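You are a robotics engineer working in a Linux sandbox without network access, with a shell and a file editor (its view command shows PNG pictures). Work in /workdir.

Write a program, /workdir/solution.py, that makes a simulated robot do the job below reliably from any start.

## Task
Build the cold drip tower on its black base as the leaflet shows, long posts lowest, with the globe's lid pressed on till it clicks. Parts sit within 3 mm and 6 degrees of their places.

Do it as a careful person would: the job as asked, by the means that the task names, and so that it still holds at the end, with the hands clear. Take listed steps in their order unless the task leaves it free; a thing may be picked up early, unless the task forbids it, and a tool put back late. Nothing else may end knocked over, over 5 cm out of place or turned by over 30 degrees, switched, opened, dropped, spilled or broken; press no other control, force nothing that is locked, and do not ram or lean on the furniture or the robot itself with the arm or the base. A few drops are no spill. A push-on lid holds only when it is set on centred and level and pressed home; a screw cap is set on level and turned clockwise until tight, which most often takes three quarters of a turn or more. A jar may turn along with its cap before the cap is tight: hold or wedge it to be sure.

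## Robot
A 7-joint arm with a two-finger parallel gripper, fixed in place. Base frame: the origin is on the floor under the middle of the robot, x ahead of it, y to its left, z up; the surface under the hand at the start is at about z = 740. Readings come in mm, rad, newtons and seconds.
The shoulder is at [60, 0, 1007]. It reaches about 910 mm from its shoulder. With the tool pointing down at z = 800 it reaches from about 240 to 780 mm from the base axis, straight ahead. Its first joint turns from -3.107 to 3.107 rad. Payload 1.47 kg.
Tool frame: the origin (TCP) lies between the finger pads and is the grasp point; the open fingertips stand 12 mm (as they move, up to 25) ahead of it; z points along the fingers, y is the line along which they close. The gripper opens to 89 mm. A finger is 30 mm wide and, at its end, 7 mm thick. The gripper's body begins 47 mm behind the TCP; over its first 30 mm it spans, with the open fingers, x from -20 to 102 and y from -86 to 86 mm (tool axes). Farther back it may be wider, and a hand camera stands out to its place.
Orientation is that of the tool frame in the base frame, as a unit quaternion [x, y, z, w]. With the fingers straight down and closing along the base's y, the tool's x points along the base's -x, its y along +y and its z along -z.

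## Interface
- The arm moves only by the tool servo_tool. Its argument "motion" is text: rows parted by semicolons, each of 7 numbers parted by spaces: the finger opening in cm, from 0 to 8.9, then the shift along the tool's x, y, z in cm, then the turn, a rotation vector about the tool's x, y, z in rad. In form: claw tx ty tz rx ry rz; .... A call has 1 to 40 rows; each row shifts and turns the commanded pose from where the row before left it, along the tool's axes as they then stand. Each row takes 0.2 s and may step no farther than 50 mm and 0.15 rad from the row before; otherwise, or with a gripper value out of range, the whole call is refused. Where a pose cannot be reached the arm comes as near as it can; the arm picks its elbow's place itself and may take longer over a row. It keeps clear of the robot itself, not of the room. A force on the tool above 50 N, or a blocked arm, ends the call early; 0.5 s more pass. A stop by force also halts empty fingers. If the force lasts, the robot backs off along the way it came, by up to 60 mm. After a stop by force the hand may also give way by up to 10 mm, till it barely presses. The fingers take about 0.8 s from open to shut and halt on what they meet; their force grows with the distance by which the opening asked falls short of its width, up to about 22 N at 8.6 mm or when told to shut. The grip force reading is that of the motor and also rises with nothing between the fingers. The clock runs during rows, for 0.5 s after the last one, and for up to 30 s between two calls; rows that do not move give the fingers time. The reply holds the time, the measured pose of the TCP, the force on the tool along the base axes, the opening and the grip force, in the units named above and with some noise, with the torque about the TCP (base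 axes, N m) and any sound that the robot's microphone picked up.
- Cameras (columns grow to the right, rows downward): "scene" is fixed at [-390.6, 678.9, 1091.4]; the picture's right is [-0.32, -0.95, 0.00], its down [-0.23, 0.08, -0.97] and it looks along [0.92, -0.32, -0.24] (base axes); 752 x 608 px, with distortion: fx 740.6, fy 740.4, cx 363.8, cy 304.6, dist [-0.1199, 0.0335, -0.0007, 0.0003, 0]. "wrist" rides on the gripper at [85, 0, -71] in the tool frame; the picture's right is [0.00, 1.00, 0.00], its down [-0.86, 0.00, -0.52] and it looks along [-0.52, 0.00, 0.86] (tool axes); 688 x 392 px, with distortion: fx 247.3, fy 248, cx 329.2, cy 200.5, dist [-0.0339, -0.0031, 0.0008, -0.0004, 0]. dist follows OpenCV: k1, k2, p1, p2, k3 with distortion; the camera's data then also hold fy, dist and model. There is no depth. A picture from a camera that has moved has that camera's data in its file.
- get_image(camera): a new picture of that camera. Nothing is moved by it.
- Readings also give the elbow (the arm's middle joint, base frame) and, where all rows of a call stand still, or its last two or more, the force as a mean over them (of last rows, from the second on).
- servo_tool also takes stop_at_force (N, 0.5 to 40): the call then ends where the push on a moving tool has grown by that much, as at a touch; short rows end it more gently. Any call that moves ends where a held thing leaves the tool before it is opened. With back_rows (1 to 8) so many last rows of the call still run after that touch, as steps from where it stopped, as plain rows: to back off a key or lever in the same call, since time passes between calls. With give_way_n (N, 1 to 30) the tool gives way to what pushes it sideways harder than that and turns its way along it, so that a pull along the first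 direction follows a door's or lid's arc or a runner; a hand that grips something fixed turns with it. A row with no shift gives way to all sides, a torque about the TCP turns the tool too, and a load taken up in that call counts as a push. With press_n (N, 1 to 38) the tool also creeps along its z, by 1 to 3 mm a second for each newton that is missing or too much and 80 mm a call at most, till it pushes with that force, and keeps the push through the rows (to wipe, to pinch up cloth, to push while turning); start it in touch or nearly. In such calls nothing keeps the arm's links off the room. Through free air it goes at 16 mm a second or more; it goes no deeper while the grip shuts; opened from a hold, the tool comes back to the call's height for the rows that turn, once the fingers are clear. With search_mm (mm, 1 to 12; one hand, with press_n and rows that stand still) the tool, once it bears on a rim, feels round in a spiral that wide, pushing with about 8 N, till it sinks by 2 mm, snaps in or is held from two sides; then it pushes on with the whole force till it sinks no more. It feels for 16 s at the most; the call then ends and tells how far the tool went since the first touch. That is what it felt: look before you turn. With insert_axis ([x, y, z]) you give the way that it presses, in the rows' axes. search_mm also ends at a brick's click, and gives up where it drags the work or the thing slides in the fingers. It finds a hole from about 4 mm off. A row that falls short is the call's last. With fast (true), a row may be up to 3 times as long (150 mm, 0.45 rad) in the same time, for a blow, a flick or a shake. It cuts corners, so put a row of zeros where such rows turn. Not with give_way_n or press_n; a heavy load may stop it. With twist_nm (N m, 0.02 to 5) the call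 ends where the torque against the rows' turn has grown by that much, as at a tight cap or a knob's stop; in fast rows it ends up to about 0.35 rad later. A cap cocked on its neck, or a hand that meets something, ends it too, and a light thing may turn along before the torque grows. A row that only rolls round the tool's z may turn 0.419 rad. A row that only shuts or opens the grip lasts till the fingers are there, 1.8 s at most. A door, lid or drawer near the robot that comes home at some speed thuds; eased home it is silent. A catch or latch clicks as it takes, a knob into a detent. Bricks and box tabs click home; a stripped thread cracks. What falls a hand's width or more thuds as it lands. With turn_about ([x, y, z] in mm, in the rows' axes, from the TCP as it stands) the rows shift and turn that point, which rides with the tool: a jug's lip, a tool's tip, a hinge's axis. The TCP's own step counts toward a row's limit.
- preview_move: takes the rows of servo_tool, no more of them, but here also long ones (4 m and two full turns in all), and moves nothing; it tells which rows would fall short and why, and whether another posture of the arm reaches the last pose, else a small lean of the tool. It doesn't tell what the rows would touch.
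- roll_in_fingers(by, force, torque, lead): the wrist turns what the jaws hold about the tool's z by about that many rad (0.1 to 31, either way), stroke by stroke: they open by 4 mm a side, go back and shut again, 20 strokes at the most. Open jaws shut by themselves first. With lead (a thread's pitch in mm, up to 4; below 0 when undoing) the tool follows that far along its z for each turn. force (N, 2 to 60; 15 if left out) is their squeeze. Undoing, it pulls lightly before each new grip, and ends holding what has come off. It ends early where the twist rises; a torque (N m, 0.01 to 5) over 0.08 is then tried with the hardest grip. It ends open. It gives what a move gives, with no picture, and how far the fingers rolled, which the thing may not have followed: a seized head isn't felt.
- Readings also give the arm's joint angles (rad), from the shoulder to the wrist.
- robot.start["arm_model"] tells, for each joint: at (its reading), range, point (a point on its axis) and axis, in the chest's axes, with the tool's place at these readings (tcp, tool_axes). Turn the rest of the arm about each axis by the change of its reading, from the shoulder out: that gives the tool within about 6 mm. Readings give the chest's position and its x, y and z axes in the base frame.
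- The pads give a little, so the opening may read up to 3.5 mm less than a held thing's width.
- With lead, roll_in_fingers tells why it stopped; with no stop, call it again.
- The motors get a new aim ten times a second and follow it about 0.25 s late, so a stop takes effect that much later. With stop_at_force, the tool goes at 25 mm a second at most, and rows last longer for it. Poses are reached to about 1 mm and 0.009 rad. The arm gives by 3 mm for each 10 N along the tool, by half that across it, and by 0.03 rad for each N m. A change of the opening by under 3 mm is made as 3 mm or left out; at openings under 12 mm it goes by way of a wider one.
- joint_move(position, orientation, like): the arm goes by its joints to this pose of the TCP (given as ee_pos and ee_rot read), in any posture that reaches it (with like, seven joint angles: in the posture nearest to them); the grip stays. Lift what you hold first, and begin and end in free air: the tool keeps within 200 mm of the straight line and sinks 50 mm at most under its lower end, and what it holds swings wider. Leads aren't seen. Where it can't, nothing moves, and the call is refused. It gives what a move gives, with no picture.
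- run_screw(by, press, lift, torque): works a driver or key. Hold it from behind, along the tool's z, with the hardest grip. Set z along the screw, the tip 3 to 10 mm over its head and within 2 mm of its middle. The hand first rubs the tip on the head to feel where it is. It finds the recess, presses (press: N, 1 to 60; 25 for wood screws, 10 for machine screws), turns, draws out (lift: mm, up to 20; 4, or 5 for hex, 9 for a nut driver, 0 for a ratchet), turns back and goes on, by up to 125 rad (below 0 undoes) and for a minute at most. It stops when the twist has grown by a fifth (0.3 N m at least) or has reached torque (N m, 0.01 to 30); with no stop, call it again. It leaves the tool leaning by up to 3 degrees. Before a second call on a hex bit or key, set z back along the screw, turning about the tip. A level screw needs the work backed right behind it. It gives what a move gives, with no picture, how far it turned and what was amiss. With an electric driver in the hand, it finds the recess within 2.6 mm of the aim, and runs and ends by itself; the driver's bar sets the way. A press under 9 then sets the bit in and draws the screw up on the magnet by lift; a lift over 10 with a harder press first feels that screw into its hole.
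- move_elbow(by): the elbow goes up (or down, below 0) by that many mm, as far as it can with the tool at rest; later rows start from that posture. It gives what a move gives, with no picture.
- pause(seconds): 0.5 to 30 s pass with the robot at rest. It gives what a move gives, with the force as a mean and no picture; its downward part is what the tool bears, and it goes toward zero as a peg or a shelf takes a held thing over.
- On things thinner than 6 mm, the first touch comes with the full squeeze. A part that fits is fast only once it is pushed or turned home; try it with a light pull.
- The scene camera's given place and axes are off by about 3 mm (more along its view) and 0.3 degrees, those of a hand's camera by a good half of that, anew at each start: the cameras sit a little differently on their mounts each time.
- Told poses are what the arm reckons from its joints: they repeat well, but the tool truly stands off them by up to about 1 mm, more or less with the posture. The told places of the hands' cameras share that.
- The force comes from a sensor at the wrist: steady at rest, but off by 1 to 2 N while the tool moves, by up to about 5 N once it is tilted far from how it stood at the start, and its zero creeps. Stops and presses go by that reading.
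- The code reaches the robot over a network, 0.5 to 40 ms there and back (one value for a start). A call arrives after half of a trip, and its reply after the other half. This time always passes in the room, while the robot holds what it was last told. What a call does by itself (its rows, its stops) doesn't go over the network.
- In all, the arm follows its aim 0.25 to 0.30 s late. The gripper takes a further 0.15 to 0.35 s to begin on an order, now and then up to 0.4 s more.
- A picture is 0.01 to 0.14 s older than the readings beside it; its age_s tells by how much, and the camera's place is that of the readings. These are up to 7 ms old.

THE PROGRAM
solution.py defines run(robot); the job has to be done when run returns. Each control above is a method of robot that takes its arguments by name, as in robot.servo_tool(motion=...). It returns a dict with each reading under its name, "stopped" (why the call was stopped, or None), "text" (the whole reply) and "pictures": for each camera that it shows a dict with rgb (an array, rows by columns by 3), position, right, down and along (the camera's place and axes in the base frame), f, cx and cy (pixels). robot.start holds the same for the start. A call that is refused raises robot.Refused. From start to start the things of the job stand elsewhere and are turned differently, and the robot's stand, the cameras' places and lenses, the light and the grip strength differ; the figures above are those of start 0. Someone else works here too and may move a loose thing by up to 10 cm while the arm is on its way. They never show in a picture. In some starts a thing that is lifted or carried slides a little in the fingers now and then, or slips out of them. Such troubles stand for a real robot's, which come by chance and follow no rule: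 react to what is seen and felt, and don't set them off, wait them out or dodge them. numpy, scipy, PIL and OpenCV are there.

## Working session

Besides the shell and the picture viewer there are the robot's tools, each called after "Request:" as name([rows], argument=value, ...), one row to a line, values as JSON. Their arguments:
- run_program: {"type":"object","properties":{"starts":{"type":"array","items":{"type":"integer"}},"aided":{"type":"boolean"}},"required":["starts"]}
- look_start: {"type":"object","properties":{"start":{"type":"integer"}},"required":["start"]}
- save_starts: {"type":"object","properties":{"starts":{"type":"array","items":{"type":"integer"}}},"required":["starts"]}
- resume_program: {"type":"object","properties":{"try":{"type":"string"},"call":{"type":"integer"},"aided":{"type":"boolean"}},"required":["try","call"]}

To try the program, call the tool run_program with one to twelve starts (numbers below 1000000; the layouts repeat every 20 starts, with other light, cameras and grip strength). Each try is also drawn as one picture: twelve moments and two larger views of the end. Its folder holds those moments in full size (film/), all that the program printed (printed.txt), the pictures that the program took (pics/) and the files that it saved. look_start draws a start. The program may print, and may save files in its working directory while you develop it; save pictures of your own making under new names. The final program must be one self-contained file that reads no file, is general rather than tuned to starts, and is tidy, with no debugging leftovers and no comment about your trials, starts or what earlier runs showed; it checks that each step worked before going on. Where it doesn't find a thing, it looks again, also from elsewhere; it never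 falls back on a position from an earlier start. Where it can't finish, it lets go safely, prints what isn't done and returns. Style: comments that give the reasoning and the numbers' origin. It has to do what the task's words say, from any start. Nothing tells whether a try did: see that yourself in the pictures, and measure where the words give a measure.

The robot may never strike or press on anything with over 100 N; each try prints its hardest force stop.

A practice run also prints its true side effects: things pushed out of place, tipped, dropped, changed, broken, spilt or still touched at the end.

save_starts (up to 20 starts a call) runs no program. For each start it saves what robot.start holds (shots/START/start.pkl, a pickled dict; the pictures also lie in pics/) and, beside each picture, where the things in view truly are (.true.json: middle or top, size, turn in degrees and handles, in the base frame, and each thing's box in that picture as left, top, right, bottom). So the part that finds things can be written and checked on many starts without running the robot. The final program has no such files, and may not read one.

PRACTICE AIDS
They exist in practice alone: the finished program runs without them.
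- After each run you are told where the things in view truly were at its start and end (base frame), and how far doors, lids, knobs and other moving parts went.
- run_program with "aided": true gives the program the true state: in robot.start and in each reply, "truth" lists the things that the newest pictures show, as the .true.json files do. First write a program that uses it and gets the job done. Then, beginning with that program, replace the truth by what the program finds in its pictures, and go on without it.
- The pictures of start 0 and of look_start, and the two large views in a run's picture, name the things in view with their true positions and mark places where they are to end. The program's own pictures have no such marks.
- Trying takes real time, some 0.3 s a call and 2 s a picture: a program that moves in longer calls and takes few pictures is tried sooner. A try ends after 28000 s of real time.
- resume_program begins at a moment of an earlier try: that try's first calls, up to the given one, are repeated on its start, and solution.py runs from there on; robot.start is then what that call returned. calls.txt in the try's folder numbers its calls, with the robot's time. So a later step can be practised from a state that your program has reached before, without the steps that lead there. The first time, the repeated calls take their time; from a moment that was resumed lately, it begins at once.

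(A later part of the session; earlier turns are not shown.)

```bash
cd /workdir; cat src/40_plan.py
```

```text
# ------------------------------------------------------------------------------------------- planning

DOWN = np.diag([1.0, -1.0, -1.0])   # the tool pointing down with its camera on the +x side
CAMERA_PLACE = np.array([85.0, 0.0, -71.0])                                      # in tool axes, from the task
CAMERA_AXES = np.array([[0, 1, 0], [-0.857, 0, -0.515], [-0.515, 0, 0.857]]).T   # right, down, along


def to_polar(tcp, tool):
    """A pose as seen from the shoulder's axis: distance, bearing, height, the tool's lean (about the outward
    and the sideways direction; below 0 about the latter points it outward) and its twist (0: camera outward)."""
    bearing = np.arctan2(tcp[1], tcp[0] - SHOULDER[0])
    local = turn_z(-bearing) @ tool @ DOWN
    lean = turn_between(UP, local[:, 2])
    twist = turn(-lean) @ local
    return np.array([flat_gap(tcp, SHOULDER), bearing, tcp[2], lean[0], lean[1], np.arctan2(twist[1, 0], twist[0, 0])])


def from_polar(polar):
    polar = np.asarray(polar, float)
    tcp = SHOULDER * [1, 1, 0] + polar[..., :1] * level(polar[..., 1]) + polar[..., 2:3] * UP
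    return tcp, turn_z(polar[..., 1]) @ turn(polar[..., 3:6] * [1, 1, 0]) @ turn_z(polar[..., 5]) @ DOWN


def dot(a, b):
    return np.sum(a * b, -1, keepdims=True)


def posture(tcp, tool):
    """How the arm stands at each pose with its elbow up: elbow, wrist, flange, and a strain that is 0 in
    comfort and 1 at a limit. The lengths are those of the arm's model: upper arm 297.7, forearm 351.2 with its
    axis 12.75 degrees off the line to the wrist, then 76 across and 247 along the tool."""
    along = tool[..., 2]
    flange = tcp - 247 * along
    outward = unit(np.cross(along, np.cross(UP, flange - SHOULDER)))
    across = outward
    for _ in range(4):
        wrist = flange - 76 * across
        span = np.linalg.norm(wrist - SHOULDER, axis=-1, keepdims=True)
        line = (wrist - SHOULDER) / span
        above = unit(UP - line * line[..., 2:])
        cosine = np.clip((297.7 ** 2 + span ** 2 - 351.2 ** 2) / (2 * 297.7 * span), -1, 1)
        elbow = SHOULDER + 297.7 * (cosine * line + np.sqrt(1 - cosine ** 2) * above)
        forearm = unit(wrist - elbow)
        forearm = np.cos(0.2225) * forearm + np.sin(0.2225) * np.cross(np.cross(above, line), forearm)
        bend = forearm - along * dot(forearm, along)
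        across = unit(bend + 0.05 * outward)
    roll = np.arctan2(dot(np.cross(across, tool[..., 0]), along), dot(across, tool[..., 0]))
    strains = [ramp(span, 590, 645), ramp(span, 265, 195),                    # stretched out, folded up
               ramp(np.linalg.norm(bend, axis=-1, keepdims=True), 0.45, 0.16),   # the wrist straight, where it flips
               ramp(dot(forearm, along), -0.3, -0.75),                        # the wrist bent back on the forearm
               ramp(dot(across, outward), 0.2, -0.5),                         # the forearm rolled over
               ramp(np.abs(roll), 1.7, 2.65)]                                 # the last joint ends at 3.05
    return elbow, wrist, flange, np.max(strains, 0)[..., 0]


@functools.lru_cache(maxsize=None)
def hand_points(opening):
    """Points on the hand, how far the hand may stand out between them and past its rough model, and the
    numbers of a few of them, one in each 25 mm cube, that serve for a first rough test."""
    blocks = hand_blocks(opening)
    fine = [index < 8 and index % 4 < 2 for index in range(len(blocks))]
    skins = [block_skin(corners, 5 if near else 10) for corners, near in zip(blocks, fine)]
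    points = np.concatenate(skins)
    _, few, cubes = np.unique(points // 25, axis=0, return_index=True, return_inverse=True)
    return points, np.repeat(np.where(fine, 0.0, 2.5), [len(skin) for skin in skins]), few, cubes.ravel()


def room(points, slack, things, bench=True):
    """For each row of points, the least distance to the things and to the bench, less the points' slack."""
    least = (points[..., 2] - BENCH - slack).min(-1) if bench else np.full(points.shape[:-2], 99.0)
    for thing in things:
        least = np.minimum(least, (thing.distance(points) - slack).min(-1))
    return least


def hand_room(tcp, tool, opening, things, bench=True):
    """The same for the hand at each of the poses; it is exact up to 25 mm."""
    points, slack, few, cubes = hand_points(round(2 * opening) / 2)
    least = (tcp[:, 2:] + tool[:, 2] @ points.T - BENCH - slack).min(1) if bench else np.full(len(tcp), 99.0)
    rough = tcp[:, None] + points[few] @ tool.transpose(0, 2, 1)
    for thing in things:
        close = thing.distance(rough) < 60
        poses, near = close.any(1), close.any(0)[cubes]
        if poses.any():
            placed = tcp[poses, None] + points[near] @ tool[poses].transpose(0, 2, 1)
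            least[poses] = np.minimum(least[poses], room(placed, slack[near], [thing], bench=False))
    return least


def arm_room(tcp, tool, things):
    """The same for the forearm and wrist, taken as 110 and 92 mm thick; the elbow strays a little from the top."""
    elbow, wrist, flange, _ = posture(tcp, tool)
    spine = np.concatenate([np.linspace(elbow, wrist, 14, axis=1), np.linspace(wrist, flange, 4, axis=1),
                            np.linspace(flange, tcp - 170 * tool[..., 2], 4, axis=1)], 1)
    return room(spine, np.r_[np.full(14, 55.0), np.full(8, 46.0)], things)


# How each kind is held: the height on it where the pads' middle goes, its width there, how far the fingertips
# reach past that, and how far it is lifted and lowered in a straight line to clear its seat.
HOLDS = {
    'carafe': (65, 43.6, 8, 25), 'long post': (80, 18, 12, 25), 'short post': (56, 18, 12, 25),
    'plate': (6.5, 53.7, 5, 35), 'cylinder': (62, 53.7, 10, 40), 'disc': (31, 11.7, 4.5, 55),
    'spreader': (11.5, 55.8, 4.5, 20), 'globe': (87, 47.3, 8, 35), 'lid': (12.5, 51.7, 5.5, 20),
    'rod': (90, 18, 5.5, 92),
}
# Further holds, for moving aside a part that lies with its usual hold out of reach: height and width again.
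SIDE_HOLDS = {'carafe': [(20, 66.2)], 'long post': [(50, 18), (18, 18)], 'short post': [(35, 18), (15, 18)],
              'cylinder': [(42, 53.7)], 'globe': [(47, 74.2)], 'rod': [(56, 6), (36, 6)]}
# How far over its seat a part's foot enters what it goes into, and at what height it bears if it misses.
SEATS = {
    'carafe': (6, 6), 'long post': (12, 10.5), 'short post': (11, 10.5), 'plate': (23, 23), 'cylinder': (28, 14),
    'disc': (43, 43), 'spreader': (6, 6), 'upper plate': (12, 12), 'globe': (21, 11), 'lid': (6, 6), 'rod': (79, 79),
}
BACK_OFF = 55.0   # the hand comes and goes along its own axis over this distance

# The hand's pose in a thing's own axes, and the height and width at which the pads meet the thing.
Grasp = collections.namedtuple('Grasp', 'tcp tool height width')
# The hand's pose on a thing where it stands, the opening that it comes and goes with, and how awkward that is.
Stance = collections.namedtuple('Stance', 'tcp tool grasp opening cost')


def grasp_on(thing, height, width, pitch, spin):
    """The grasp that pinches a thing across its axis, pitched about the line between the pads and spun about
    that axis."""
    tool = turn_z(spin) @ turn([0, -pitch, 0]) @ DOWN
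    # A plate is too wide for the hand, so one finger goes into its hole. The flat pad meets the hole's wall
    # with its corners, 17 mm from the middle, and the other pad meets the rim at 71.
    pinch = height * UP + (44 * level(spin + np.pi / 2) if thing.kind == 'plate' else 0)
    # Pitched fingers take the thing nearer their lower corner, which keeps that corner off what lies beneath.
    tcp = pinch - tool @ [-8 * np.sin(pitch), 0, fingertip(width) - HOLDS[thing.kind][2]]
    corners = np.array([[-15, 0, fingertip(width)], [15, 0, fingertip(width)]]) @ tool.T
    if thing.tilt > 2.6:
        # A thing that lies on its head is taken with the other corner, which stays 2 mm over what it lies on.
        tcp = (thing.shape.height - 2) * UP - corners[np.argmax(corners[:, 2])]
    elif thing.tilt > 1 and width < 20:   # and so is a slim thing that lies on its side
        under = np.array([np.sign(pitch), 0, 0])
        depth = np.clip(thing.place(pinch)[2] - BENCH, 4, max(width / 2, 6)) - 2
        tcp = tcp - under * max(((tcp + corners) @ under).max() - depth, 0)
    return Grasp(tcp, tool, height, width)


def grasps_on(thing, aside):
    """All grasps worth trying, each with the angle between the hand and the thing's axis and with how poor it is."""
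    fallen, plate = thing.tilt > 0.1, thing.kind == 'plate'
    holds = [HOLDS[thing.kind][:2]] + SIDE_HOLDS.get(thing.kind, []) * (aside and fallen)
    # A plate is best pinched half way between two of its small holes, where the posts' pins come through.
    offs = np.radians(np.arange(-60, 60, 12)) if plate else [0]
    pitches = range(-156, 157, 3) if thing.tilt > 2.6 else range(-120, 121, 8) if fallen else range(-96, 97, 8)
    for pitch in np.radians(sorted(pitches, key=abs)):
        for off in offs:
            for hold in holds:
                yield grasp_on(thing, *hold, pitch, off - np.pi / 6 * plate), abs(pitch), off ** 2 + (hold != holds[0])
    if plate and aside and fallen:   # on its edge it is pinched by its faces, with the fingertips 22 mm in from the rim
        for off in offs:
            for roll in (0, np.pi):
                tool = turn_z(off) @ turn([0, -np.pi / 2, 0]) @ turn_z(np.pi / 2 + roll)
                yield Grasp(6 * UP - (49 + fingertip(12)) * tool[:, 2], tool, 6, 12), np.pi / 2, 0


def best_stance(thing, grasp, others, placing=False, failed=()):
    """The best way for the hand to stand on a thing with this grasp, or None; it shuns stances like the failed ones.
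    The grasp may be spun freely about the thing's axis, but by thirds where a plate's holes have to meet the posts."""
    width, rise, fallen = grasp.width, HOLDS[thing.kind][3], thing.tilt > 0.1
    by_thirds = thing.kind == 'plate' and not (fallen and placing)
    spins = np.radians(np.arange(0, 360, 120 if by_thirds else 10))
    if thing.kind != 'plate':   # one of the spins has the pads side by side and level
        spins += fallen * np.arctan2(*thing.axes[2, 1::-1]) - np.arctan2(*grasp.tool[1::-1, 1])
    spun = thing.axes @ turn_z(spins)
    tcp, tool = thing.foot + spun @ grasp.tcp, spun @ grasp.tool
    strain = np.max([posture(place, tool)[3] for place in (tcp, tcp - BACK_OFF * tool[..., 2], tcp + rise * UP)], 0)
    keep = (strain < 1) & (hand_room(tcp, tool, width, []) > (-3 if placing and not fallen else 0.8))
    if not keep.any():
        return None
    tcp, tool, strain = tcp[keep], tool[keep], strain[keep]
    back, above = tcp - BACK_OFF * tool[..., 2], tcp + rise * UP
    twist = np.array([to_polar(*pose)[5] for pose in zip(tcp, tool)])
    links = np.minimum(arm_room(tcp, tool, others), arm_room(back, tool, others))
    cost = (3 * strain ** 2 + 0.15 * twist ** 2 + 1.5 * np.arccos(np.clip(-tool[:, 2, 2], -1, 1)) ** 2
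            + np.where(links > 0, 4 * ramp(links, 30, 0) ** 2, np.inf))
    for stance in failed:
        cost += 3 * ((np.linalg.norm(tcp - stance.tcp, axis=1) < 15) & (np.sum(tool * stance.tool, (1, 2)) > 2.85))
    shut = np.minimum(hand_room(tcp, tool, width, others, bench=False), hand_room(above, tool, width, others))
    # Inside the cylinder the fingers, whose model is a little stout, have room for 2.5 mm a side and no more.
    inside = placing and thing.kind == 'disc' and thing.foot[2] > BENCH + 50
    best = None
    for gap in (2.5,) if inside else (2.5, 6.0) if placing else (4.0, 7.0, 10.0):
        opening = min(width + 2 * gap, 88)
        clear = np.min([shut] + [hand_room(tcp + share * (back - tcp), tool, opening, others, bench=False)
                                 for share in (0, 0.25, 0.5, 1)], 0)
        total = cost + np.where(clear > (-2 if inside else 0.5), 3 * ramp(clear, 8, -2) ** 2, np.inf) + 1.0 / gap
        if fallen:   # pads that are not level come nearer to the bench as they open, and its height is known to 2 mm
            total[hand_room(tcp, tool, opening, []) < 0.8 + 4 * np.abs(tool[:, 2, 1])] = np.inf
        i = np.argmin(total)
        if np.isfinite(total[i]) and (best is None or total[i] < best.cost):
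            best = Stance(tcp[i], tool[i], grasp, opening, total[i])
    return best


def plan_move(thing, goals, others, failed=(), aside=False):
    """The stance for picking a thing up that serves best also at one of the goals, and that goal. The goals all
    have the same tilt, and each comes with what it costs later on. Gives None twice if there is no way."""
    best, least = (None, None), np.inf
    itself, tilt, soonest = Thing(thing.kind, (0, 0, 0)), goals[0][0].tilt, min(later for _, later in goals)
    # The hand has to lean at least by the difference between its angle to the thing's axis and the thing's tilt.
    trials = [(grasp, poor + (angle - tilt) ** 2, 1.5 * (angle - thing.tilt) ** 2, 1.5 * (angle - tilt) ** 2)
              for grasp, angle, poor in grasps_on(thing, aside)]
    for grasp, poor, lean_here, lean_there in sorted(trials, key=lambda trial: sum(trial[1:])):
        if poor + lean_here + lean_there + soonest > least:
            break
        if hand_room(grasp.tcp[None], grasp.tool[None], grasp.width + 2, [itself], bench=False) < -0.3:
            continue
        pick = best_stance(thing, grasp, others, failed=failed)
        for goal, later in goals if pick else []:
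            if poor + pick.cost + lean_there + later < least:
                cost = poor + pick.cost + cost_of(best_stance(goal, grasp, others, placing=True))
                if cost + later < least:
                    best, least = (pick._replace(cost=cost), goal), cost + later
    return best


def cost_of(stance):
    return stance.cost if stance else np.inf


def lying_on(thing, others):
    """Those of the others that lifting the thing would take along."""
    skin = thing.place(thing.shape.skin(6))
    swept = skin + np.arange(5, HOLDS[thing.kind][3], 5)[:, None, None] * UP
    return [other for other in others if other.middle[2] > thing.middle[2] and other.distance(swept).min() < -3]


def plan_shove(thing, others, inland):
    """A level stroke of the shut fingertips that pushes a part about 45 mm toward free room, but not away from the
    inland cells of the bench: the hand's first place, its axes and its last place. Gives None if there is none."""
    skin = thing.place(thing.shape.skin(5))
    ways = level(np.radians(np.arange(0, 360, 15)))
    clear = room(skin + np.multiply.outer([0, 15, 30, 45], ways)[:, :, None], 0, others, bench=False)
    base = next(other for other in others if other.kind == 'base')
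    # The hand has room from about 200 mm off the tower's middle, and works best 470 mm from the shoulder's axis.
    worth = [min(gap, 30) + min(flat_gap(end, base.foot), 200) / 3 - abs(flat_gap(end, SHOULDER) - 470) / 6
             for gap, end in zip(clear[-1], thing.heart + 45 * ways)]
    # Hands that are nearly upright and little twisted come first.
    leans = [(0, 0), *(0.4 * ways[::3, :2]), *(0.8 * ways[::3, :2])]
    tools = from_polar([[*to_polar(thing.heart, DOWN)[:3], *lean, twist] for lean in leans
                        for twist in sorted(np.arange(-2, 2.1, 0.5), key=abs)])[1]
    lowest = np.r_[thing.heart[:2], skin[:, 2].min()] - fingertip(0) * tools[..., 2]
    lowest[:, 2] += np.abs(tools[:, 2, :2]) @ [15, 7]   # for the fingertips' lowest corner
    # The fingertips pass just over what the part lies on, or else over the posts' board or a plate beside it.
    for i, lift in itertools.product(np.argsort(worth)[::-1], (3, 13)):
        now, then = (np.linalg.norm((inland - thing.heart - far * ways[i])[:, :2], axis=1).min() for far in (0, 45))
        if clear[1:, i].min() < min(clear[0, i], 0) - 1 or then > now + CELL:
            continue   # it would push something else along, or go toward the bench's edge
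        first, fits = lowest + lift * UP, np.arange(len(tools))
        for _ in range(20):
            first[hand_room(first, tools, 0, [thing], bench=False) < 3] -= 5 * ways[i]
        for along, off in itertools.product((0, 50, 17, 34), (0, 25, BACK_OFF)):
            tcp, tool = (first + along * ways[i] - off * tools[..., 2])[fits], tools[fits]
            fits = fits[(hand_room(tcp, tool, 0, others if along else others + [thing]) > 1.5)
                        & (arm_room(tcp, tool, others) > 10) & (posture(tcp, tool)[3] < 0.9)]
        if len(fits):
            return first[fits[0]], tools[fits[0]], first[fits[0]] + 50 * ways[i]
    return None


def polar_path(corners, split=1):
    """Poses along straight lines in polar terms, a row of the servo apart at most, or split into finer steps."""
    steps = [corners[0][None]]
    for a, b in zip(corners[:-1], corners[1:]):
        change = np.abs(b - a)
        length = np.linalg.norm([change[0], change[2], change[1] * max(a[0], b[0])])
        count = int(split * max(length / 36, (np.linalg.norm(change[3:5]) + change[5] + change[1]) / 0.13)) + 1
        steps.append(np.linspace(a, b, count + 1)[1:])
    return from_polar(np.concatenate(steps))


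def arches(start, end, floor):
    """The corners of plain paths that go up, across and down, the lowest from the floor up first."""

    def raised(polar, height, ease):
        """A pose over this one; where that is out of reach it is drawn in, and its lean is eased."""
        polar = polar.copy()
        polar[2] = max(polar[2], height)
        polar[3:5] *= ease
        while polar[0] > 300 and np.linalg.norm(posture(*from_polar(polar))[1] - SHOULDER) > 625:
            polar[0] -= 10
        return polar

    for height in [max(min(start[2], end[2]), floor), *np.arange(max(start[2], end[2], floor), 1240, 35)]:
        for ease in (1.0, 0.4) if np.abs([start[3:5], end[3:5]]).max() > 0.2 else (1.0,):
            yield np.array([start, raised(start, height, 1), raised(start, height, ease),
                            raised(end, height, ease), raised(end, height, 1), end])


def bend(arch, flaws):
    """Moves an arch's corners by trial and error till its legs have hardly any flaws. Its top is never lowered."""
    corners = plain = np.insert(arch, [1, -1], 0.6 * arch[[0, -1]] + 0.4 * arch[[1, -2]], axis=0)
    lowest = plain[[0, 0, 2, 3, 4, 5, 7, 7], 2]
    spread = np.array([30, 0.06, 30, 0.15, 0.15, 0.25])   # each of these moves the hand by about 30 mm
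    dice = np.random.default_rng(0)

    def cost(trial):
        return flaws(trial).sum() + 0.1 * np.linalg.norm((trial - plain) / spread, axis=1).sum()

    for _ in range(500):
        if flaws(corners).max() < 3:
            break
        # A run of inner corners next to a flawed leg is moved as one.
        near = dice.choice(7, p=flaws(corners) / flaws(corners).sum()) + dice.integers(2)
        first, last = np.clip(near + (dice.geometric(0.6, 2) - 1) * [-1, 1], 1, 6)
        trial = corners.copy()
        trial[first:last + 1] += spread * dice.normal(size=6) * dice.integers(2, size=6) * dice.choice([0.3, 1, 2])
        trial[:, 2] = np.maximum(trial[:, 2], lowest)
        corners = min(corners, trial, key=cost)
    return corners


def plan_path(start, end, opening, load, things, floor):
    """A path between two polar poses that is in reach and leaves 24 mm round the hand, the arm and the load (points in
    tool axes), or near its ends about as much as there is at those ends. Where no plain arch does that, the best one
    is bent round what is in its way, and taken slowly so that the arm does not cut its corners."""

    def clearance(tcp, tool):
        clear = np.minimum(hand_room(tcp, tool, opening, things), arm_room(tcp, tool, things))
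        if len(load):
            clear = np.minimum(clear, room(tcp[:, None] + load @ tool.transpose(0, 2, 1), 0, things))
        return clear

    @functools.lru_cache(maxsize=None)
    def flaw(*leg):
        """By how many mm a leg comes too near, weighed up to 4 times where room is short, and how far it strains."""
        tcp, tool = polar_path(np.array(leg), 3)
        wanted = np.min(at_ends - 1 + 0.2 * np.linalg.norm(tcp[:, None] - ends[0], axis=-1), 1).clip(max=24)
        strained = in_reach * np.sum(posture(tcp, tool)[3] >= 1)
        lack = (wanted - clearance(tcp, tool)) * 32 / (8 + wanted.clip(min=0))
        return np.max(lack, initial=0) + (10 + strained if strained else 0)

    def flaws(corners):
        return np.array([flaw(tuple(a), tuple(b)) for a, b in zip(corners[:-1], corners[1:])])

    ends = from_polar([start, end])
    at_ends, in_reach, tried = clearance(*ends), posture(*ends)[3].max() < 1, []
    for arch in arches(start, end, floor):
        if flaws(arch).max() < 1:
            return polar_path(arch)
        tried.append(arch)
    best = min(tried, key=lambda arch: flaws(arch).sum() + arch[2, 2] / 100)
    if flaws(best).max() < 5:
        return polar_path(best)
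    path = polar_path(bend(best, flaws), 3)
    if clearance(*path).min() < min(*at_ends, 2) - 2:
        raise Trouble('there is no clear way for the hand')
    return path


def looking_at(point, eye, twist=0.0):
    """The tool's pose with its camera at eye and the point a little above the picture's middle, where the
    fingers do not cover it. The camera is on the hand's outer side, or so much twisted away from there."""
    sight = unit(point - eye)
    right = turn_z(twist) @ unit(np.cross(eye - SHOULDER, UP))
    right = unit(right - sight * (right @ sight))
    along = turn(-0.25 * right) @ sight
    tool = Rotation.from_matrix(np.c_[right, np.cross(along, right), along] @ CAMERA_AXES.T).as_matrix()
    return eye - tool @ CAMERA_PLACE, tool


def viewpoints(point, distance, count, opening, things):
    """Poses of the hand that show a point from so many different sides."""
    bearing = np.arctan2(point[1], point[0] - SHOULDER[0])
    sights = unit(np.array([np.tan(slant) * level(bearing + side) + UP for slant in (0.3, 0.6, 0.85)
                            for side in np.radians(np.arange(0, 360, 30))]))
    eyes = np.concatenate([point + scale * distance * sights for scale in (1, 1.25, 1.6)])
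    sights = np.tile(sights, (3, 1))
    tcp, tool = (np.array(column) for column in zip(*[looking_at(point, eye) for eye in eyes]))
    clear = np.minimum(hand_room(tcp, tool, opening, things), arm_room(tcp, tool, things))
    blockers = [thing for thing in things if thing.distance(point) > 10]
    covered = np.array([hidden(point[None], eye, blockers)[0] for eye in eyes])
    strain = posture(tcp, tool)[3]
    # The fingertips stay above the height of the loose parts, as one of those may not be where it was seen.
    usable = (strain < 0.9) & (clear > 25) & (tcp[:, 2] > BENCH + 145)
    far = np.linalg.norm(eyes - point, axis=1) / distance
    worth = np.where(usable, -2.5 * strain - 0.5 * covered - 0.4 * far, -np.inf)
    chosen = []
    while len(chosen) < count and np.isfinite(worth).any():
        apart = np.min([np.linalg.norm(sights - sights[i], axis=1) for i in chosen], 0) if chosen else 1 - sights[:, 2]
        chosen.append(np.argmax(worth + np.minimum(apart, 0.9)))
        worth[chosen[-1]] = -np.inf
    return [(tcp[i], tool[i]) for i in chosen]
```

```bash
cd /workdir; cat src/45_order.py src/50_arm.py
```

```text
# ------------------------------------------------------------------------------------ the order of work

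# The leaflet's steps: the kind of part, the step whose part gives its place, and its foot's height over that one's.
STEPS = ([('base', None, 0), ('carafe', 0, 16)] + [('long post', 0, 16)] * 3
         + [('plate', 0, 112), ('cylinder', 5, -16), ('disc', 6, 31), ('spreader', 6, 68)] + [('short post', 5, 12)] * 3
         + [('plate', 5, 82), ('globe', 12, -9), ('lid', 13, 90), ('rod', 14, -61)])
AWKWARD = 5.0   # a move's cost at which it comes near the arm's limits or within a few mm of other things
# A fallen part that no grasp can set upright is first put down at this tilt, in degrees. From under 50 it then
# drops onto its foot; the others stay lying, but where the hand can take them better. The hand can swing a part by
# about 100 degrees over the bench, so one that lies on its head is turned over by way of its rim.
TILTS_ASIDE = {'plate': [40], 'disc': [45], 'globe': [59], 'cylinder': [70], 'rod': [86], 'long post': [90],
               'short post': [90], 'carafe': [106], 'lid': [84, 180], 'spreader': [84, 180]}


def goal_on(tower):
    """Where the next part belongs, going by the tower as it stands."""
    kind, step, height = STEPS[len(tower)]
    foot = tower[step].foot + height * UP
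    if kind.endswith('post'):   # the first of the three places that is free
        foot = next(place for place in foot + POST_PLACES @ tower[step].axes.T
                    if all(flat_gap(place, thing.foot) > 20 for thing in tower if thing.kind == kind))
    return Thing(kind, foot, turn_z(tower[step].yaw))


class Scene:
    """What is known to stand where, and what to move next."""

    def __init__(self):
        self.furniture, self.loose, self.tower = [], [], []
        self.bare = np.zeros((0, 4))   # points of the bench, each with the radius of bare wood round it
        self.set_aside = []            # the kinds that have been set aside, once for each time
        self.failed = []               # the stances in which a part could not be taken since the tower last grew
        self.foreseen = False          # whether all steps to come have been thought through for these places

    def things(self, *but):
        return without(self.furniture + self.loose + self.tower, *but)

    def stance_for(self, thing, goal, others):
        return plan_move(thing, [(goal, 0)], others, self.failed)[0]

    def next_move(self):
        """The part to move next, the stance to take it in (None if there is none) and its place aside, if any.
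        A part that is in the way, or that the growing tower would put out of reach, is set aside in good time."""
        tower, loose, due = list(self.tower), list(self.loose), None
        while len(tower) < len(STEPS) and not (due and self.foreseen):
            goal = goal_on(tower)
            # The near posts stand in the way of the far ones; the far plate is best taken while the tower is low.
            parts = sorted((thing for thing in loose if thing.kind == goal.kind),
                           key=lambda thing: flat_gap(thing.foot, SHOULDER), reverse=goal.kind == 'plate')
            thing, stance = parts[0] if parts else None, None
            for part in parts:
                others = without(self.furniture + loose + tower, part)
                trial = None if lying_on(part, loose) else self.stance_for(part, goal, others)
                if cost_of(trial) < cost_of(stance):
                    thing, stance = part, trial
                if cost_of(stance) < AWKWARD:
                    break
            if thing and cost_of(stance) > AWKWARD:
                remedy = self.remedy(thing, goal, cost_of(stance), loose, tower)
                if remedy:
                    return remedy
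            if not due and not stance:
                return thing, None, None
            due = due or (thing, stance, None)
            loose = without(loose, thing)
            tower.append(goal)
        self.foreseen = True
        return due

    def remedy(self, thing, goal, cost, loose, tower):
        """A move aside that makes this thing's move to its goal clearly easier, or None."""
        for rider in lying_on(thing, loose):
            return self.move_aside(rider, AWKWARD)
        near = [other for other in without(loose, thing) if flat_gap(other.middle, thing.middle) < other.span + 110]
        near = sorted(near, key=lambda other: flat_gap(other.middle, thing.middle))[:2]
        for other in near:
            others = without(self.furniture + loose + tower, thing, other)
            if cost_of(self.stance_for(thing, goal, others)) < min(cost - 1.5, AWKWARD):
                move = self.move_aside(other, AWKWARD)
                if move:
                    return move
        move = self.move_aside(thing, cost - 1.5)
        near = [other for other in near if self.set_aside.count(other.kind) < 2]
        if not move and near and thing.tilt > 0.1 and np.isinf(cost):   # it may be hemmed in even for that
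            return self.move_aside(near[0], AWKWARD)
        return move

    def move_aside(self, thing, bound):
        """The easiest move of a part to a place from which its move to the tower costs less than the bound."""
        if self.set_aside.count(thing.kind) >= 5 or lying_on(thing, self.things(thing)):
            return None
        best, least = None, np.inf
        for tilt in [0] + [tilt for tilt in TILTS_ASIDE[thing.kind] if thing.tilt > (2.6 if tilt > 150 else 0.1)]:
            laters = {place: later for place, later in self.places_aside(thing, np.radians(tilt))
                      if later < bound and flat_gap(place.foot, thing.foot) > 30}
            if laters:
                stance, place = plan_move(thing, list(laters.items()), self.things(thing), self.failed, aside=True)
                if stance and stance.cost + laters[place] < least:
                    best, least = (thing, stance, place), stance.cost + laters[place]
            if least < (np.inf if tilt else AWKWARD + 2):
                break
        return best

    def places_aside(self, thing, tilt):
        """Places where a part can wait, each with the cost of taking it from there to the tower, the least first."""
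        others, tower = self.things(thing), list(self.tower)
        while thing.kind in [kind for kind, _, _ in STEPS[len(tower) + 1:]]:
            tower.append(goal_on(tower))
        done = [kind for kind, _, _ in STEPS[:len(tower)]]
        then = self.furniture + tower + [other for other in without(self.loose, thing) if other.kind not in done]

        def later(place):
            return cost_of(self.stance_for(place, goal_on(tower), then))

        pairs = []
        if tilt:
            for spot in self.bare_spots(thing.span, others, 3):
                for bearing in to_polar(spot, DOWN)[1] + np.radians([0, 90, 180, 270]):
                    place = Thing(thing.kind, spot, turn(tilt * level(bearing)))
                    place.foot += (spot - place.middle) * [1, 1, 0]
                    place.foot[2] += BENCH - place.place(thing.shape.skin(3))[:, 2].min()
                    # Where it cannot go straight on to the tower, it can still be stood up in a further move.
                    pairs.append((place, min(later(Thing(thing.kind, spot) if tilt < 0.87 else place), 2 * AWKWARD)))
        elif thing.kind != 'rod':   # which does not stand at all
            if thing.kind in ('globe', 'cylinder'):   # they hardly stand on their spouts, which is what the rack is for
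                holes = [rack.place(hole) for rack in others if rack.kind == 'rack' for hole in RACK_HOLES]
                feet = [hole - SEATS[thing.kind][0] * UP for hole in holes
                        if all(flat_gap(hole, other.middle) > 45 for other in without(self.loose, thing))]
            else:
                feet = self.bare_spots(thing.shape.radius, others, 5)
            places = [Thing(thing.kind, foot, turn_z(thing.yaw + spin)) for foot in feet
                      for spin in ((0, 0.7, 1.4) if thing.kind == 'plate' else (0,))]
            pairs = [(place, later(place)) for place in places]
        return sorted(pairs, key=lambda pair: pair[1])

    def bare_spots(self, radius, others, most):
        """Separate spots of bare bench for a part of this radius, with room for the hand and in easy reach."""
        spots = self.bare[self.bare[:, 3] > radius + 15, :3]
        rim = radius * level(np.linspace(0, 2 * np.pi, 16, endpoint=False))
        cage = np.concatenate([share * rim + height * UP for share in (0.5, 1) for height in (5, 50, 100)])
        clear = room(spots[:, None] + cage, 0, others, bench=False)
        from_tower = np.linalg.norm(spots - self.tower[0].foot, axis=1) - radius
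        reach = np.linalg.norm((spots - SHOULDER)[:, :2], axis=1)
        worth = np.minimum(clear, 55) - np.abs(from_tower - 220) / 3 - np.abs(reach - 470) / 3
        worth[(clear < 25) | (from_tower < 120)] = -np.inf
        chosen = []
        while len(chosen) < most and np.isfinite(worth).any():
            chosen.append(spots[np.argmax(worth)])
            worth[np.linalg.norm(spots - chosen[-1], axis=1) < 70] = -np.inf
        return chosen


# -------------------------------------------------------------------------------------------- the arm

SHORT = 'the arm fell short'
HIGH = 1170.0   # at this height the hand is well over the whole tower, which ends at 1050, and over the leaflet


class Arm:
    """Moves the hand by poses in the base frame, and takes the pictures."""

    def __init__(self, robot):
        self.robot = robot
        self.read(robot.start)
        self.aim = (self.tcp, self.tool)   # the pose that the robot holds as commanded
        self.opening = min(self.reply['width'], 89.0)
        self.camera = Camera()
        self.clicks = 0                    # how many the microphone has picked up

    def read(self, reply):
        self.reply = reply
        self.tcp = np.array(reply['ee_pos'], float)
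        self.tool = Rotation.from_quat(reply['ee_rot']).as_matrix()
        self.width = float(reply['width'])

    def polar(self):
        """The commanded pose in polar terms. The twist is counted the way round that the last joint took."""
        polar = to_polar(*self.aim)
        roll = self.reply['joint angles'][6]
        polar[5] = wrap(polar[5] + roll) - roll
        return polar

    def servo(self, poses, rest=0, **options):
        """Runs through the poses, one row each, and rests for some rows. Gives the reason if it was stopped."""
        poses = list(poses)
        poses += [poses[-1] if poses else self.aim] * rest
        for first in range(0, len(poses), 40):
            rows = []
            for tcp, tool in poses[first:first + 40]:
                shift = (tcp - self.aim[0]) @ self.aim[1]
                spin = Rotation.from_matrix(self.aim[1].T @ tool).as_rotvec()
                rows.append(' '.join('%.5f' % value for value in (self.opening / 10, *shift / 10, *spin)))
                self.aim = (tcp, tool)
            try:
                self.read(self.robot.servo_tool(motion='; '.join(rows), **options))
            except self.robot.Refused as refusal:
                self.aim = (self.tcp, self.tool)
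                return str(refusal)
            self.clicks += any(sound in str(self.reply.get('heard')) for sound in ('snap', 'click'))
            if self.reply['stopped'] or np.linalg.norm(self.tcp - self.aim[0]) > 8:
                self.aim = (self.tcp, self.tool)
                return self.reply['stopped'] or SHORT
        # Rows are relative, so the commanded pose is only reckoned. The joints move in steps of about 1 mm at
        # the tool; taking over half of what is read keeps the reckoning true without chasing those steps.
        if rest:
            lag = Rotation.from_matrix(self.aim[1].T @ self.tool).as_rotvec()
            self.aim = ((self.aim[0] + self.tcp) / 2, self.aim[1] @ turn(lag / 2))
        return None

    def line(self, tcp, tool=None, step=30.0, rest=1, **options):
        """A straight move in steps of so many mm."""
        start, axes = self.aim
        spin = Rotation.from_matrix(axes.T @ (axes if tool is None else tool)).as_rotvec()
        count = int(max(np.linalg.norm(tcp - start) / step, np.linalg.norm(spin) / 0.13)) + 1
        shares = np.arange(1, count + 1) / count
        poses = [(start + share * (tcp - start), axes @ turn(share * spin)) for share in shares]
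        return self.servo(poses, rest, **options)

    def trim(self, tcp, tool, within=0.45):
        """Steps on until the pose that is read, not only the commanded one, is the wanted one."""
        for _ in range(3):
            spin = Rotation.from_matrix(tool @ self.tool.T).as_rotvec()
            if np.linalg.norm((tcp - self.tcp) * [1, 1, 0.3]) < within and np.linalg.norm(spin) < 0.006:
                return
            self.line(self.aim[0] + tcp - self.tcp, turn(spin) @ self.aim[1])

    def change_posture(self, control, **arguments):
        """If the robot refuses, the arm carries on in the posture that it has."""
        try:
            self.read(control(**arguments))
        except self.robot.Refused:
            return
        self.aim = (self.tcp, self.tool)

    def raise_elbow(self):
        """All clearances are reckoned with the elbow up, but the arm may start with it, or let it drift, aside."""
        if self.reply['elbow'][2] < posture(self.tcp, self.tool)[0][2] - 30:
            self.change_posture(self.robot.move_elbow, by=300)

    def unwind(self, bearing):
        """Goes by the joints to a high pose with all rolling joints in the middle of their ranges. The upper arm
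        leans a little there, so that the pose itself sets the first joint."""
        tcp, tool = from_polar([520, bearing, HIGH, 0, 0, 0])
        self.change_posture(self.robot.joint_move, position=tcp.tolist(), like=[bearing, 0.24, 0, 1.15, 0, 1.75, 0],
                            orientation=Rotation.from_matrix(tool).as_quat().tolist())

    def grip(self, opening):
        self.opening = float(np.clip(opening, 0, 89))
        self.servo([], rest=2)

    def view(self):
        picture = self.robot.get_image(camera='wrist')['pictures']['wrist']
        return View(picture, self.camera, (self.tcp, self.tool, self.width))
```

```bash
cd /workdir; sed -n 1,300p src/60_job.py
```

```text
# -------------------------------------------------------------------------------------------- the job

# Where a part is tried when it bears on a rim, along the hand's x and y. The tightest seats leave about 0.7 mm
# a side, which a honeycomb of 1.1 mm covers. The pads fix a part along y but not along x, so x is searched farther.
HOPS = np.array(sorted((1.1 * np.array([i + j % 2 / 2, 0.866 * j, 0]) for i in range(-4, 5) for j in range(-2, 3)),
                       key=lambda hop: np.hypot(hop[0], 1.5 * hop[1]))[:23])


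class Job(Scene):
    def __init__(self, robot):
        super().__init__()
        self.arm = Arm(robot)
        self.held = None       # the thing in the hand
        self.grasp = None      # and how the hand has it
        self.leaned = False    # whether it was taken leaning or lying, so that its weight may swing it
        self.misses = 0        # how often it has failed to go in with this grasp
        self.setbacks = 0      # since the tower last grew
        self.lost_at = None    # where a part was last known to be before it went missing
        self.strewn = False    # whether parts may lie in ways in which they were not laid out
        self.searches = 0
        self.clicked = False

    # ---- moving about

    def note_grasp(self):
        self.grasp = self.grasp._replace(tcp=(self.arm.tcp - self.held.foot) @ self.held.axes,
                                         tool=self.held.axes.T @ self.arm.tool)

    def expect(self, stopped, doing):
        """Checks that a move ran to its end and that the hand still has what it had."""
        arm, thing = self.arm, self.held
        if thing:
            thing.axes = arm.tool @ self.grasp.tool.T
            thing.foot = arm.tcp - thing.axes @ self.grasp.tcp
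            # The thinnest thing that the fingers can be left with is the rod's 6 mm shaft.
            if arm.width < 2.5 or 'left the tool' in str(stopped):
                self.held, self.lost_at, self.strewn = None, np.r_[thing.foot[:2], BENCH + 20], True
                raise Trouble(f'the {thing.kind} slipped out of the fingers while {doing}')
        if stopped:
            raise Trouble(f'while {doing}: {stopped}')

    def go_round(self, polar, exact):
        """Goes round all that is known. The empty hand also stays over the height of the loose parts, since
        someone may have moved one of them."""
        arm = self.arm
        load = (self.held.shape.skin(8) - self.grasp.tcp) @ self.grasp.tool if self.held else []
        places, tools = plan_path(arm.polar(), polar, arm.width, load, self.things(), 0 if self.held else BENCH + 135)
        stopped = arm.servo(zip(places[1:], tools[1:]), rest=2)
        self.expect(stopped if exact or stopped != SHORT else None, 'on the way')

    def travel(self, tcp, tool, opening=None, exact=True):
        """Puts the arm into a good posture and takes the hand to a pose, with the fingers as narrow as may be."""
        arm = self.arm
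        arm.raise_elbow()
        if opening is not None and opening < arm.opening - 2:
            arm.grip(opening)
        # Rolling joints that come to share an axis can creep against each other till one meets its stop at 3.1.
        # They are turned back where the upper arm stands upright, since that hardly swings the hand.
        joints, bearing = arm.reply['joint angles'], arm.polar()[1]
        if abs(joints[0]) > 2.9 or (max(abs(joints[0] - bearing), abs(joints[4]) - 0.7) > 1.5 and not self.held):
            bearing = float(bearing - np.clip(bearing, -0.3, 0.3))
            self.go_round(np.array([460, bearing, HIGH, 0, 0, 0]), exact=False)
            if arm.tcp[2] < HIGH - 20:   # straight up it goes even with those joints at their stops
                arm.line(np.r_[arm.tcp[:2], HIGH])
            if arm.tcp[2] > HIGH - 50:
                arm.unwind(bearing)
                self.log('unwound', was=np.array(joints), joints=np.array(arm.reply['joint angles']))
        self.go_round(to_polar(tcp, tool), exact)
        if opening is not None and opening > arm.opening + 2:
            arm.grip(opening)

    def view_from(self, tcp, tool):
        """A picture from this pose, or from as near to it as the arm gets."""
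        self.travel(tcp, tool, opening=89, exact=False)
        return self.arm.view()

    def look_round(self, point, distance, count):
        return [self.view_from(*pose) for pose in viewpoints(point, distance, count, 89, self.things())]

    def look_from(self, bearing, stops):
        """Pictures of the bench from high up, at stops given as distance, degrees off the bearing and lean.
        With the hand so near, the first joint may stand 1 rad past the bearing, so that is kept under 1.6."""
        height = max([1080] + [thing.foot[2] + thing.shape.height + 60 for thing in self.tower])
        polars = [[distance, np.clip(bearing + np.radians(side), -1.6, 1.6), height, 0, lean, 0]
                  for distance, side, lean in stops]
        return [self.view_from(*from_polar(polar)) for polar in polars]

    def sweep(self, bearing):
        """A near and a far row of pictures that span the arm's share of the bench."""
        return self.look_from(bearing, [(350, side, -0.3) for side in (-30, 0, 30)]
                              + [(570, side, -0.5) for side in (38, 19, 0, -19, -36)])

    # ---- finding the parts

    def find_base(self):
        """The base's bearing from the shoulder."""
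        bearing, views = np.clip(self.arm.polar()[1], -0.9, 0.9), []
        grid = bench_map(SHOULDER, 760)
        for sides in ((20, 0, -20), (-50, 50)):
            views += self.look_from(bearing, [(420, side, -0.45) for side in sides])
            found = find_parts(['base'], views, grid, find_bench(views, grid), [])
            if found and (found[0].score > SURE or len(views) > 3):
                return to_polar(found[0].foot, DOWN)[1]
        raise Trouble('the base is not to be seen')

    def survey(self):
        """Finds the bench and all that stands on it, and measures how the wrist camera sits."""
        arm = self.arm
        arm.camera = Camera()
        self.expect(arm.line(np.r_[arm.tcp[:2], max(arm.tcp[2], 1050)]), 'rising')
        self.bearing = self.find_base()
        views = self.sweep(self.bearing)
        arm.camera.wood = np.median([view.wood for view in views], 0)
        self.grid = bench_map(SHOULDER + 480 * level(self.bearing), 680)
        self.bench = find_bench(views, self.grid)
        self.furniture = find_leaflets(views, self.grid, self.bench)
        for leaflet in self.furniture:   # its pictures of the parts are not parts
            under = (self.grid - leaflet.foot) @ turn_z(leaflet.yaw)
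            self.bench &= (np.abs(under[..., 0]) > 230) | (under[..., 1] < 0)
        wood = self.bench & (round_mean(vote(views, 'wood', self.grid), 8) > 0.6)
        # Nothing is set aside next to the scene camera, where a leaning hand leaves the wrist no room.
        wood &= np.linalg.norm((self.grid - arm.robot.start['pictures']['scene']['position'])[..., :2], axis=-1) > 430
        self.bare = np.dstack([self.grid, CELL * ndimage.distance_transform_edt(wood)])[::4, ::4].reshape(-1, 4)
        racks = find_rack(views, self.grid, self.bench)
        self.furniture += racks
        flats = find_parts(['base', 'plate', 'plate'], views, self.grid, self.bench, self.furniture)
        if not flats or flats[0].kind != 'base':
            raise Trouble('the base is not to be seen')

        # The camera's error on its mount turns with the hand while the base stays put, so views of the base
        # with the hand twisted three ways tell the two apart.
        over = to_polar(flats[0].foot + 200 * UP, DOWN)
        twisted = [self.view_from(*from_polar([min(over[0], 620), over[1], over[2], 0, 0, twist]))
                   for twist in (1.9, 0, -1.9)]
        fit([(thing, freedom(3, 0, 0, 0.05)) for thing in flats], views + twisted, flats, (5, 3, 3),
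            mount=freedom(1.2, 2.5, 0.003, 0.003))
        for rack in racks:
            fit([(rack, freedom(3, 0, 0, 0.03))], views + twisted, flats)
        self.tower, self.loose = flats[:1], flats[1:]
        self.take_stock(views, self.grid, self.bench)
        for thing in [thing for thing in self.loose if thing.score < SURE or thing.tilt > 0.1]:
            if thing in self.loose:
                self.look_again(thing.middle, thing)

    def missing(self):
        kinds = [kind for kind, _, _ in STEPS]
        for thing in self.tower + self.loose + [self.held] * bool(self.held):
            kinds.remove(thing.kind)
        return kinds

    def take_stock(self, views, grid, allowed, floor=0.0):
        """Looks in these views for all parts whose place is not known, on the bench or so high over it."""
        for thing in find_parts(self.missing(), views, grid, allowed, self.things(), self.strewn, floor):
            thing.views, self.foreseen = views, False
            self.loose.append(thing)
            self.log('found', thing, score=thing.score, view=views[-1])
            if thing.kind in ('rod', 'long post', 'short post') and thing.tilt < 0.1 and 3 < thing.foot[2] - BENCH < 12:
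                stand = Thing(thing.kind.split()[-1] + ' stand', np.r_[thing.foot[:2], BENCH])
                self.furniture = [other for other in self.furniture
                                  if other.kind != stand.kind or flat_gap(other.foot, stand.foot) > 20] + [stand]

    def gone(self, views):
        """The loose things that these views show not to be where they were."""
        things = []
        for thing in self.loose:
            marks = thing.place(thing.shape.skin(12))
            marks = marks[(marks - thing.foot) @ thing.axis >= thing.shape.bare]
            clear = [view for view in views if np.linalg.norm(view.pose()[0] - thing.middle) < 420
                     and (view.shows(marks) & ~hidden(marks, view.pose()[0], self.things(thing))).mean() > 0.75]
            if clear and likeness(thing, clear, self.things()) < 0.12:
                things.append(thing)
        return things

    def look_again(self, point, *doubtful):
        """Takes stock anew round a point, out to twice as far as someone may have moved a thing."""
        views = self.look_round(point, 260, 4)
        self.loose = without(self.loose, *doubtful, *self.gone(views))
        if any(SHAPES[kind].stuff == 'glass' for kind in self.missing()):   # glass is told apart by comparison only
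            self.loose = [thing for thing in self.loose
                          if thing.shape.stuff != 'glass' or flat_gap(thing.middle, point) > 140]
        grid = bench_map(point, 200)
        cells = np.rint((grid - self.grid[0, 0])[..., :2] / CELL).astype(int).clip(0, len(self.grid) - 1)
        self.take_stock(views, grid, self.bench[cells[..., 0], cells[..., 1]])

    def search_tower(self):
        """A dropped part may have hit the tower, fallen into its seat, or stayed on the base or a plate."""
        views = self.look_round(self.tower[-1].middle, 230, 3)
        goal = goal_on(self.tower)
        if goal.kind in self.missing() and presence(goal, views, self.things()) > (SEEN + SURE) / 2:
            self.tower.append(goal)
        for flat in [thing for thing in self.tower if thing.shape.keyed]:
            grid = bench_map(flat.foot, 100)
            top = flat.foot[2] + flat.shape.height - BENCH
            self.take_stock(views, grid, np.linalg.norm((grid - flat.foot)[..., :2], axis=-1) < flat.shape.radius, top)
        if len(self.tower) > 1:
            self.check_tower(views)

    def search(self):
        """Looks for missing parts: where one was lost, under glass that leans on something, then all over."""
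        if self.lost_at is not None:
            point, self.lost_at = self.lost_at, None
            self.look_again(point)
            return self.search_tower() if self.strewn else None
        for thing in self.loose:
            move = 0.1 < thing.tilt < 0.8 and thing.shape.stuff == 'glass' and self.move_aside(thing, AWKWARD)
            if move:
                self.lost_at = thing.middle
                return self.carry_out(*move)
        self.searches += 1
        views = self.sweep(self.bearing + 0.16 * (-1) ** self.searches)
        self.loose = without(self.loose, *self.gone(views))
        self.take_stock(views, self.grid, self.bench)
        if self.strewn and self.missing():
            self.search_tower()

    # ---- picking up

    def pick(self, thing, stance):
        arm = self.arm
        grasp = stance.grasp._replace(tcp=(stance.tcp - thing.foot) @ thing.axes, tool=thing.axes.T @ stance.tool)
        back = -BACK_OFF * stance.tool[:, 2]
        try:
            self.travel(stance.tcp + back, stance.tool, stance.opening)
        except Trouble:
            self.failed.append(stance)
            raise

        # A last look measures the thing from close by, and shows if someone has moved it or a neighbour.
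        view = arm.view()
        if thing.tilt > 0.1:
            fit([(thing, freedom(1, 1, 0.02, 0.02))], thing.views + [view], self.things(), (3, 3))
        else:
            fit([(thing, freedom(2, 0, 0, 0.02 * (thing.kind == 'plate')))], [view], self.things(), (5, 3))
        there = presence(thing, [view], self.things())
        self.log('seen', thing, there=there, view=view)
        # One picture can mislead, so it is not asked again and again; the hand will feel if it is there.
        moved = [thing] * bool(there < SEEN and self.setbacks < 4)
        if not self.setbacks:
            moved += [other for other in without(self.gone([view]), thing) if flat_gap(other.foot, thing.foot) < 250]
        if moved:
            self.look_again(moved[0].middle, moved[0])
            raise Trouble(f'the {moved[0].kind} was not where it had been seen')

        tcp, tool = thing.place(grasp.tcp), thing.axes @ grasp.tool
        self.expect(arm.line(tcp + 0.8 * back, tool, rest=0), 'reaching for it')
        stopped = arm.line(tcp, tool, step=8, stop_at_force=6)
        if not stopped:
            arm.trim(tcp, tool, within=0.9)
            arm.grip(0)
        if stopped or abs(arm.width - grasp.width + 1) > 3:   # the pads give by up to 3.5 mm
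            felt = 'the hand met something' if stopped else f'the fingers shut to {arm.width:.0f} mm'
            self.failed.append(stance)
            self.let_go(stance.opening)
            self.look_again(thing.middle, thing)
            raise Trouble(f'{felt} at the {thing.kind}')

        # The pads have brought the thing to the middle between them, and its axis into their plane.
        across = arm.tool[:, 1]
        thing.foot += across * ((arm.tcp - thing.place(grasp.tcp)) @ across)
        if thing.kind != 'plate':
            thing.axes = turn(turn_between(thing.axis, unit(thing.axis - across * (thing.axis @ across)))) @ thing.axes
            thing.foot -= across * ((thing.foot - arm.tcp) @ across)
        self.loose.remove(thing)
        self.held, self.grasp, self.misses, self.leaned, low = thing, grasp, 0, thing.tilt > 0.1, arm.aim[0]
        self.note_grasp()
        self.log('gripped', thing)
        self.expect(arm.line(low + HOLDS[thing.kind][3] * UP, step=10), 'lifting it')
        slid = self.check_hold(arm.view())
        if slid > 6:   # what is left of the grip cannot be trusted, so it goes back where it was
            arm.line(low, step=2, stop_at_force=3)
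            self.expect(None, 'setting it back')
            self.let_go(stance.opening)
            self.look_again(thing.middle)
            raise Trouble(f'the {thing.kind} slid {slid:.0f} mm in the fingers')

    def shove(self, thing, first, tool, last):
        """Pushes a fallen part out of a spot where the fingers do not fit round it, and finds it again."""
        arm = self.arm
        self.log('shove', thing, first=first, stroke=last - first, polar=to_polar(first, tool))
        self.travel(first - BACK_OFF * tool[:, 2], tool, 0)
        if not arm.line(first, step=8, stop_at_force=6):
            arm.line(last, step=4, stop_at_force=6)
        self.let_go(0)
        self.look_again(thing.middle, thing)

    def let_go(self, opening):
        self.arm.grip(opening)
        self.held = None
        self.expect(self.arm.line(self.arm.aim[0] - BACK_OFF * self.arm.tool[:, 2], step=12), 'backing off')

    def check_hold(self, view):
        """Sees how far the held thing has slid down between the pads, and takes that over. The picture tells
        a swing to about a degree only, so it is asked for that only if there is reason to expect one."""
        arm, thing = self.arm, self.held
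        across = arm.tool[:, 1]
        down = unit(across * across[2] - UP)
        pinch = thing.foot + thing.axis * self.grasp.height

        def moved(slide, swing):
            spin = turn(swing * across)
```

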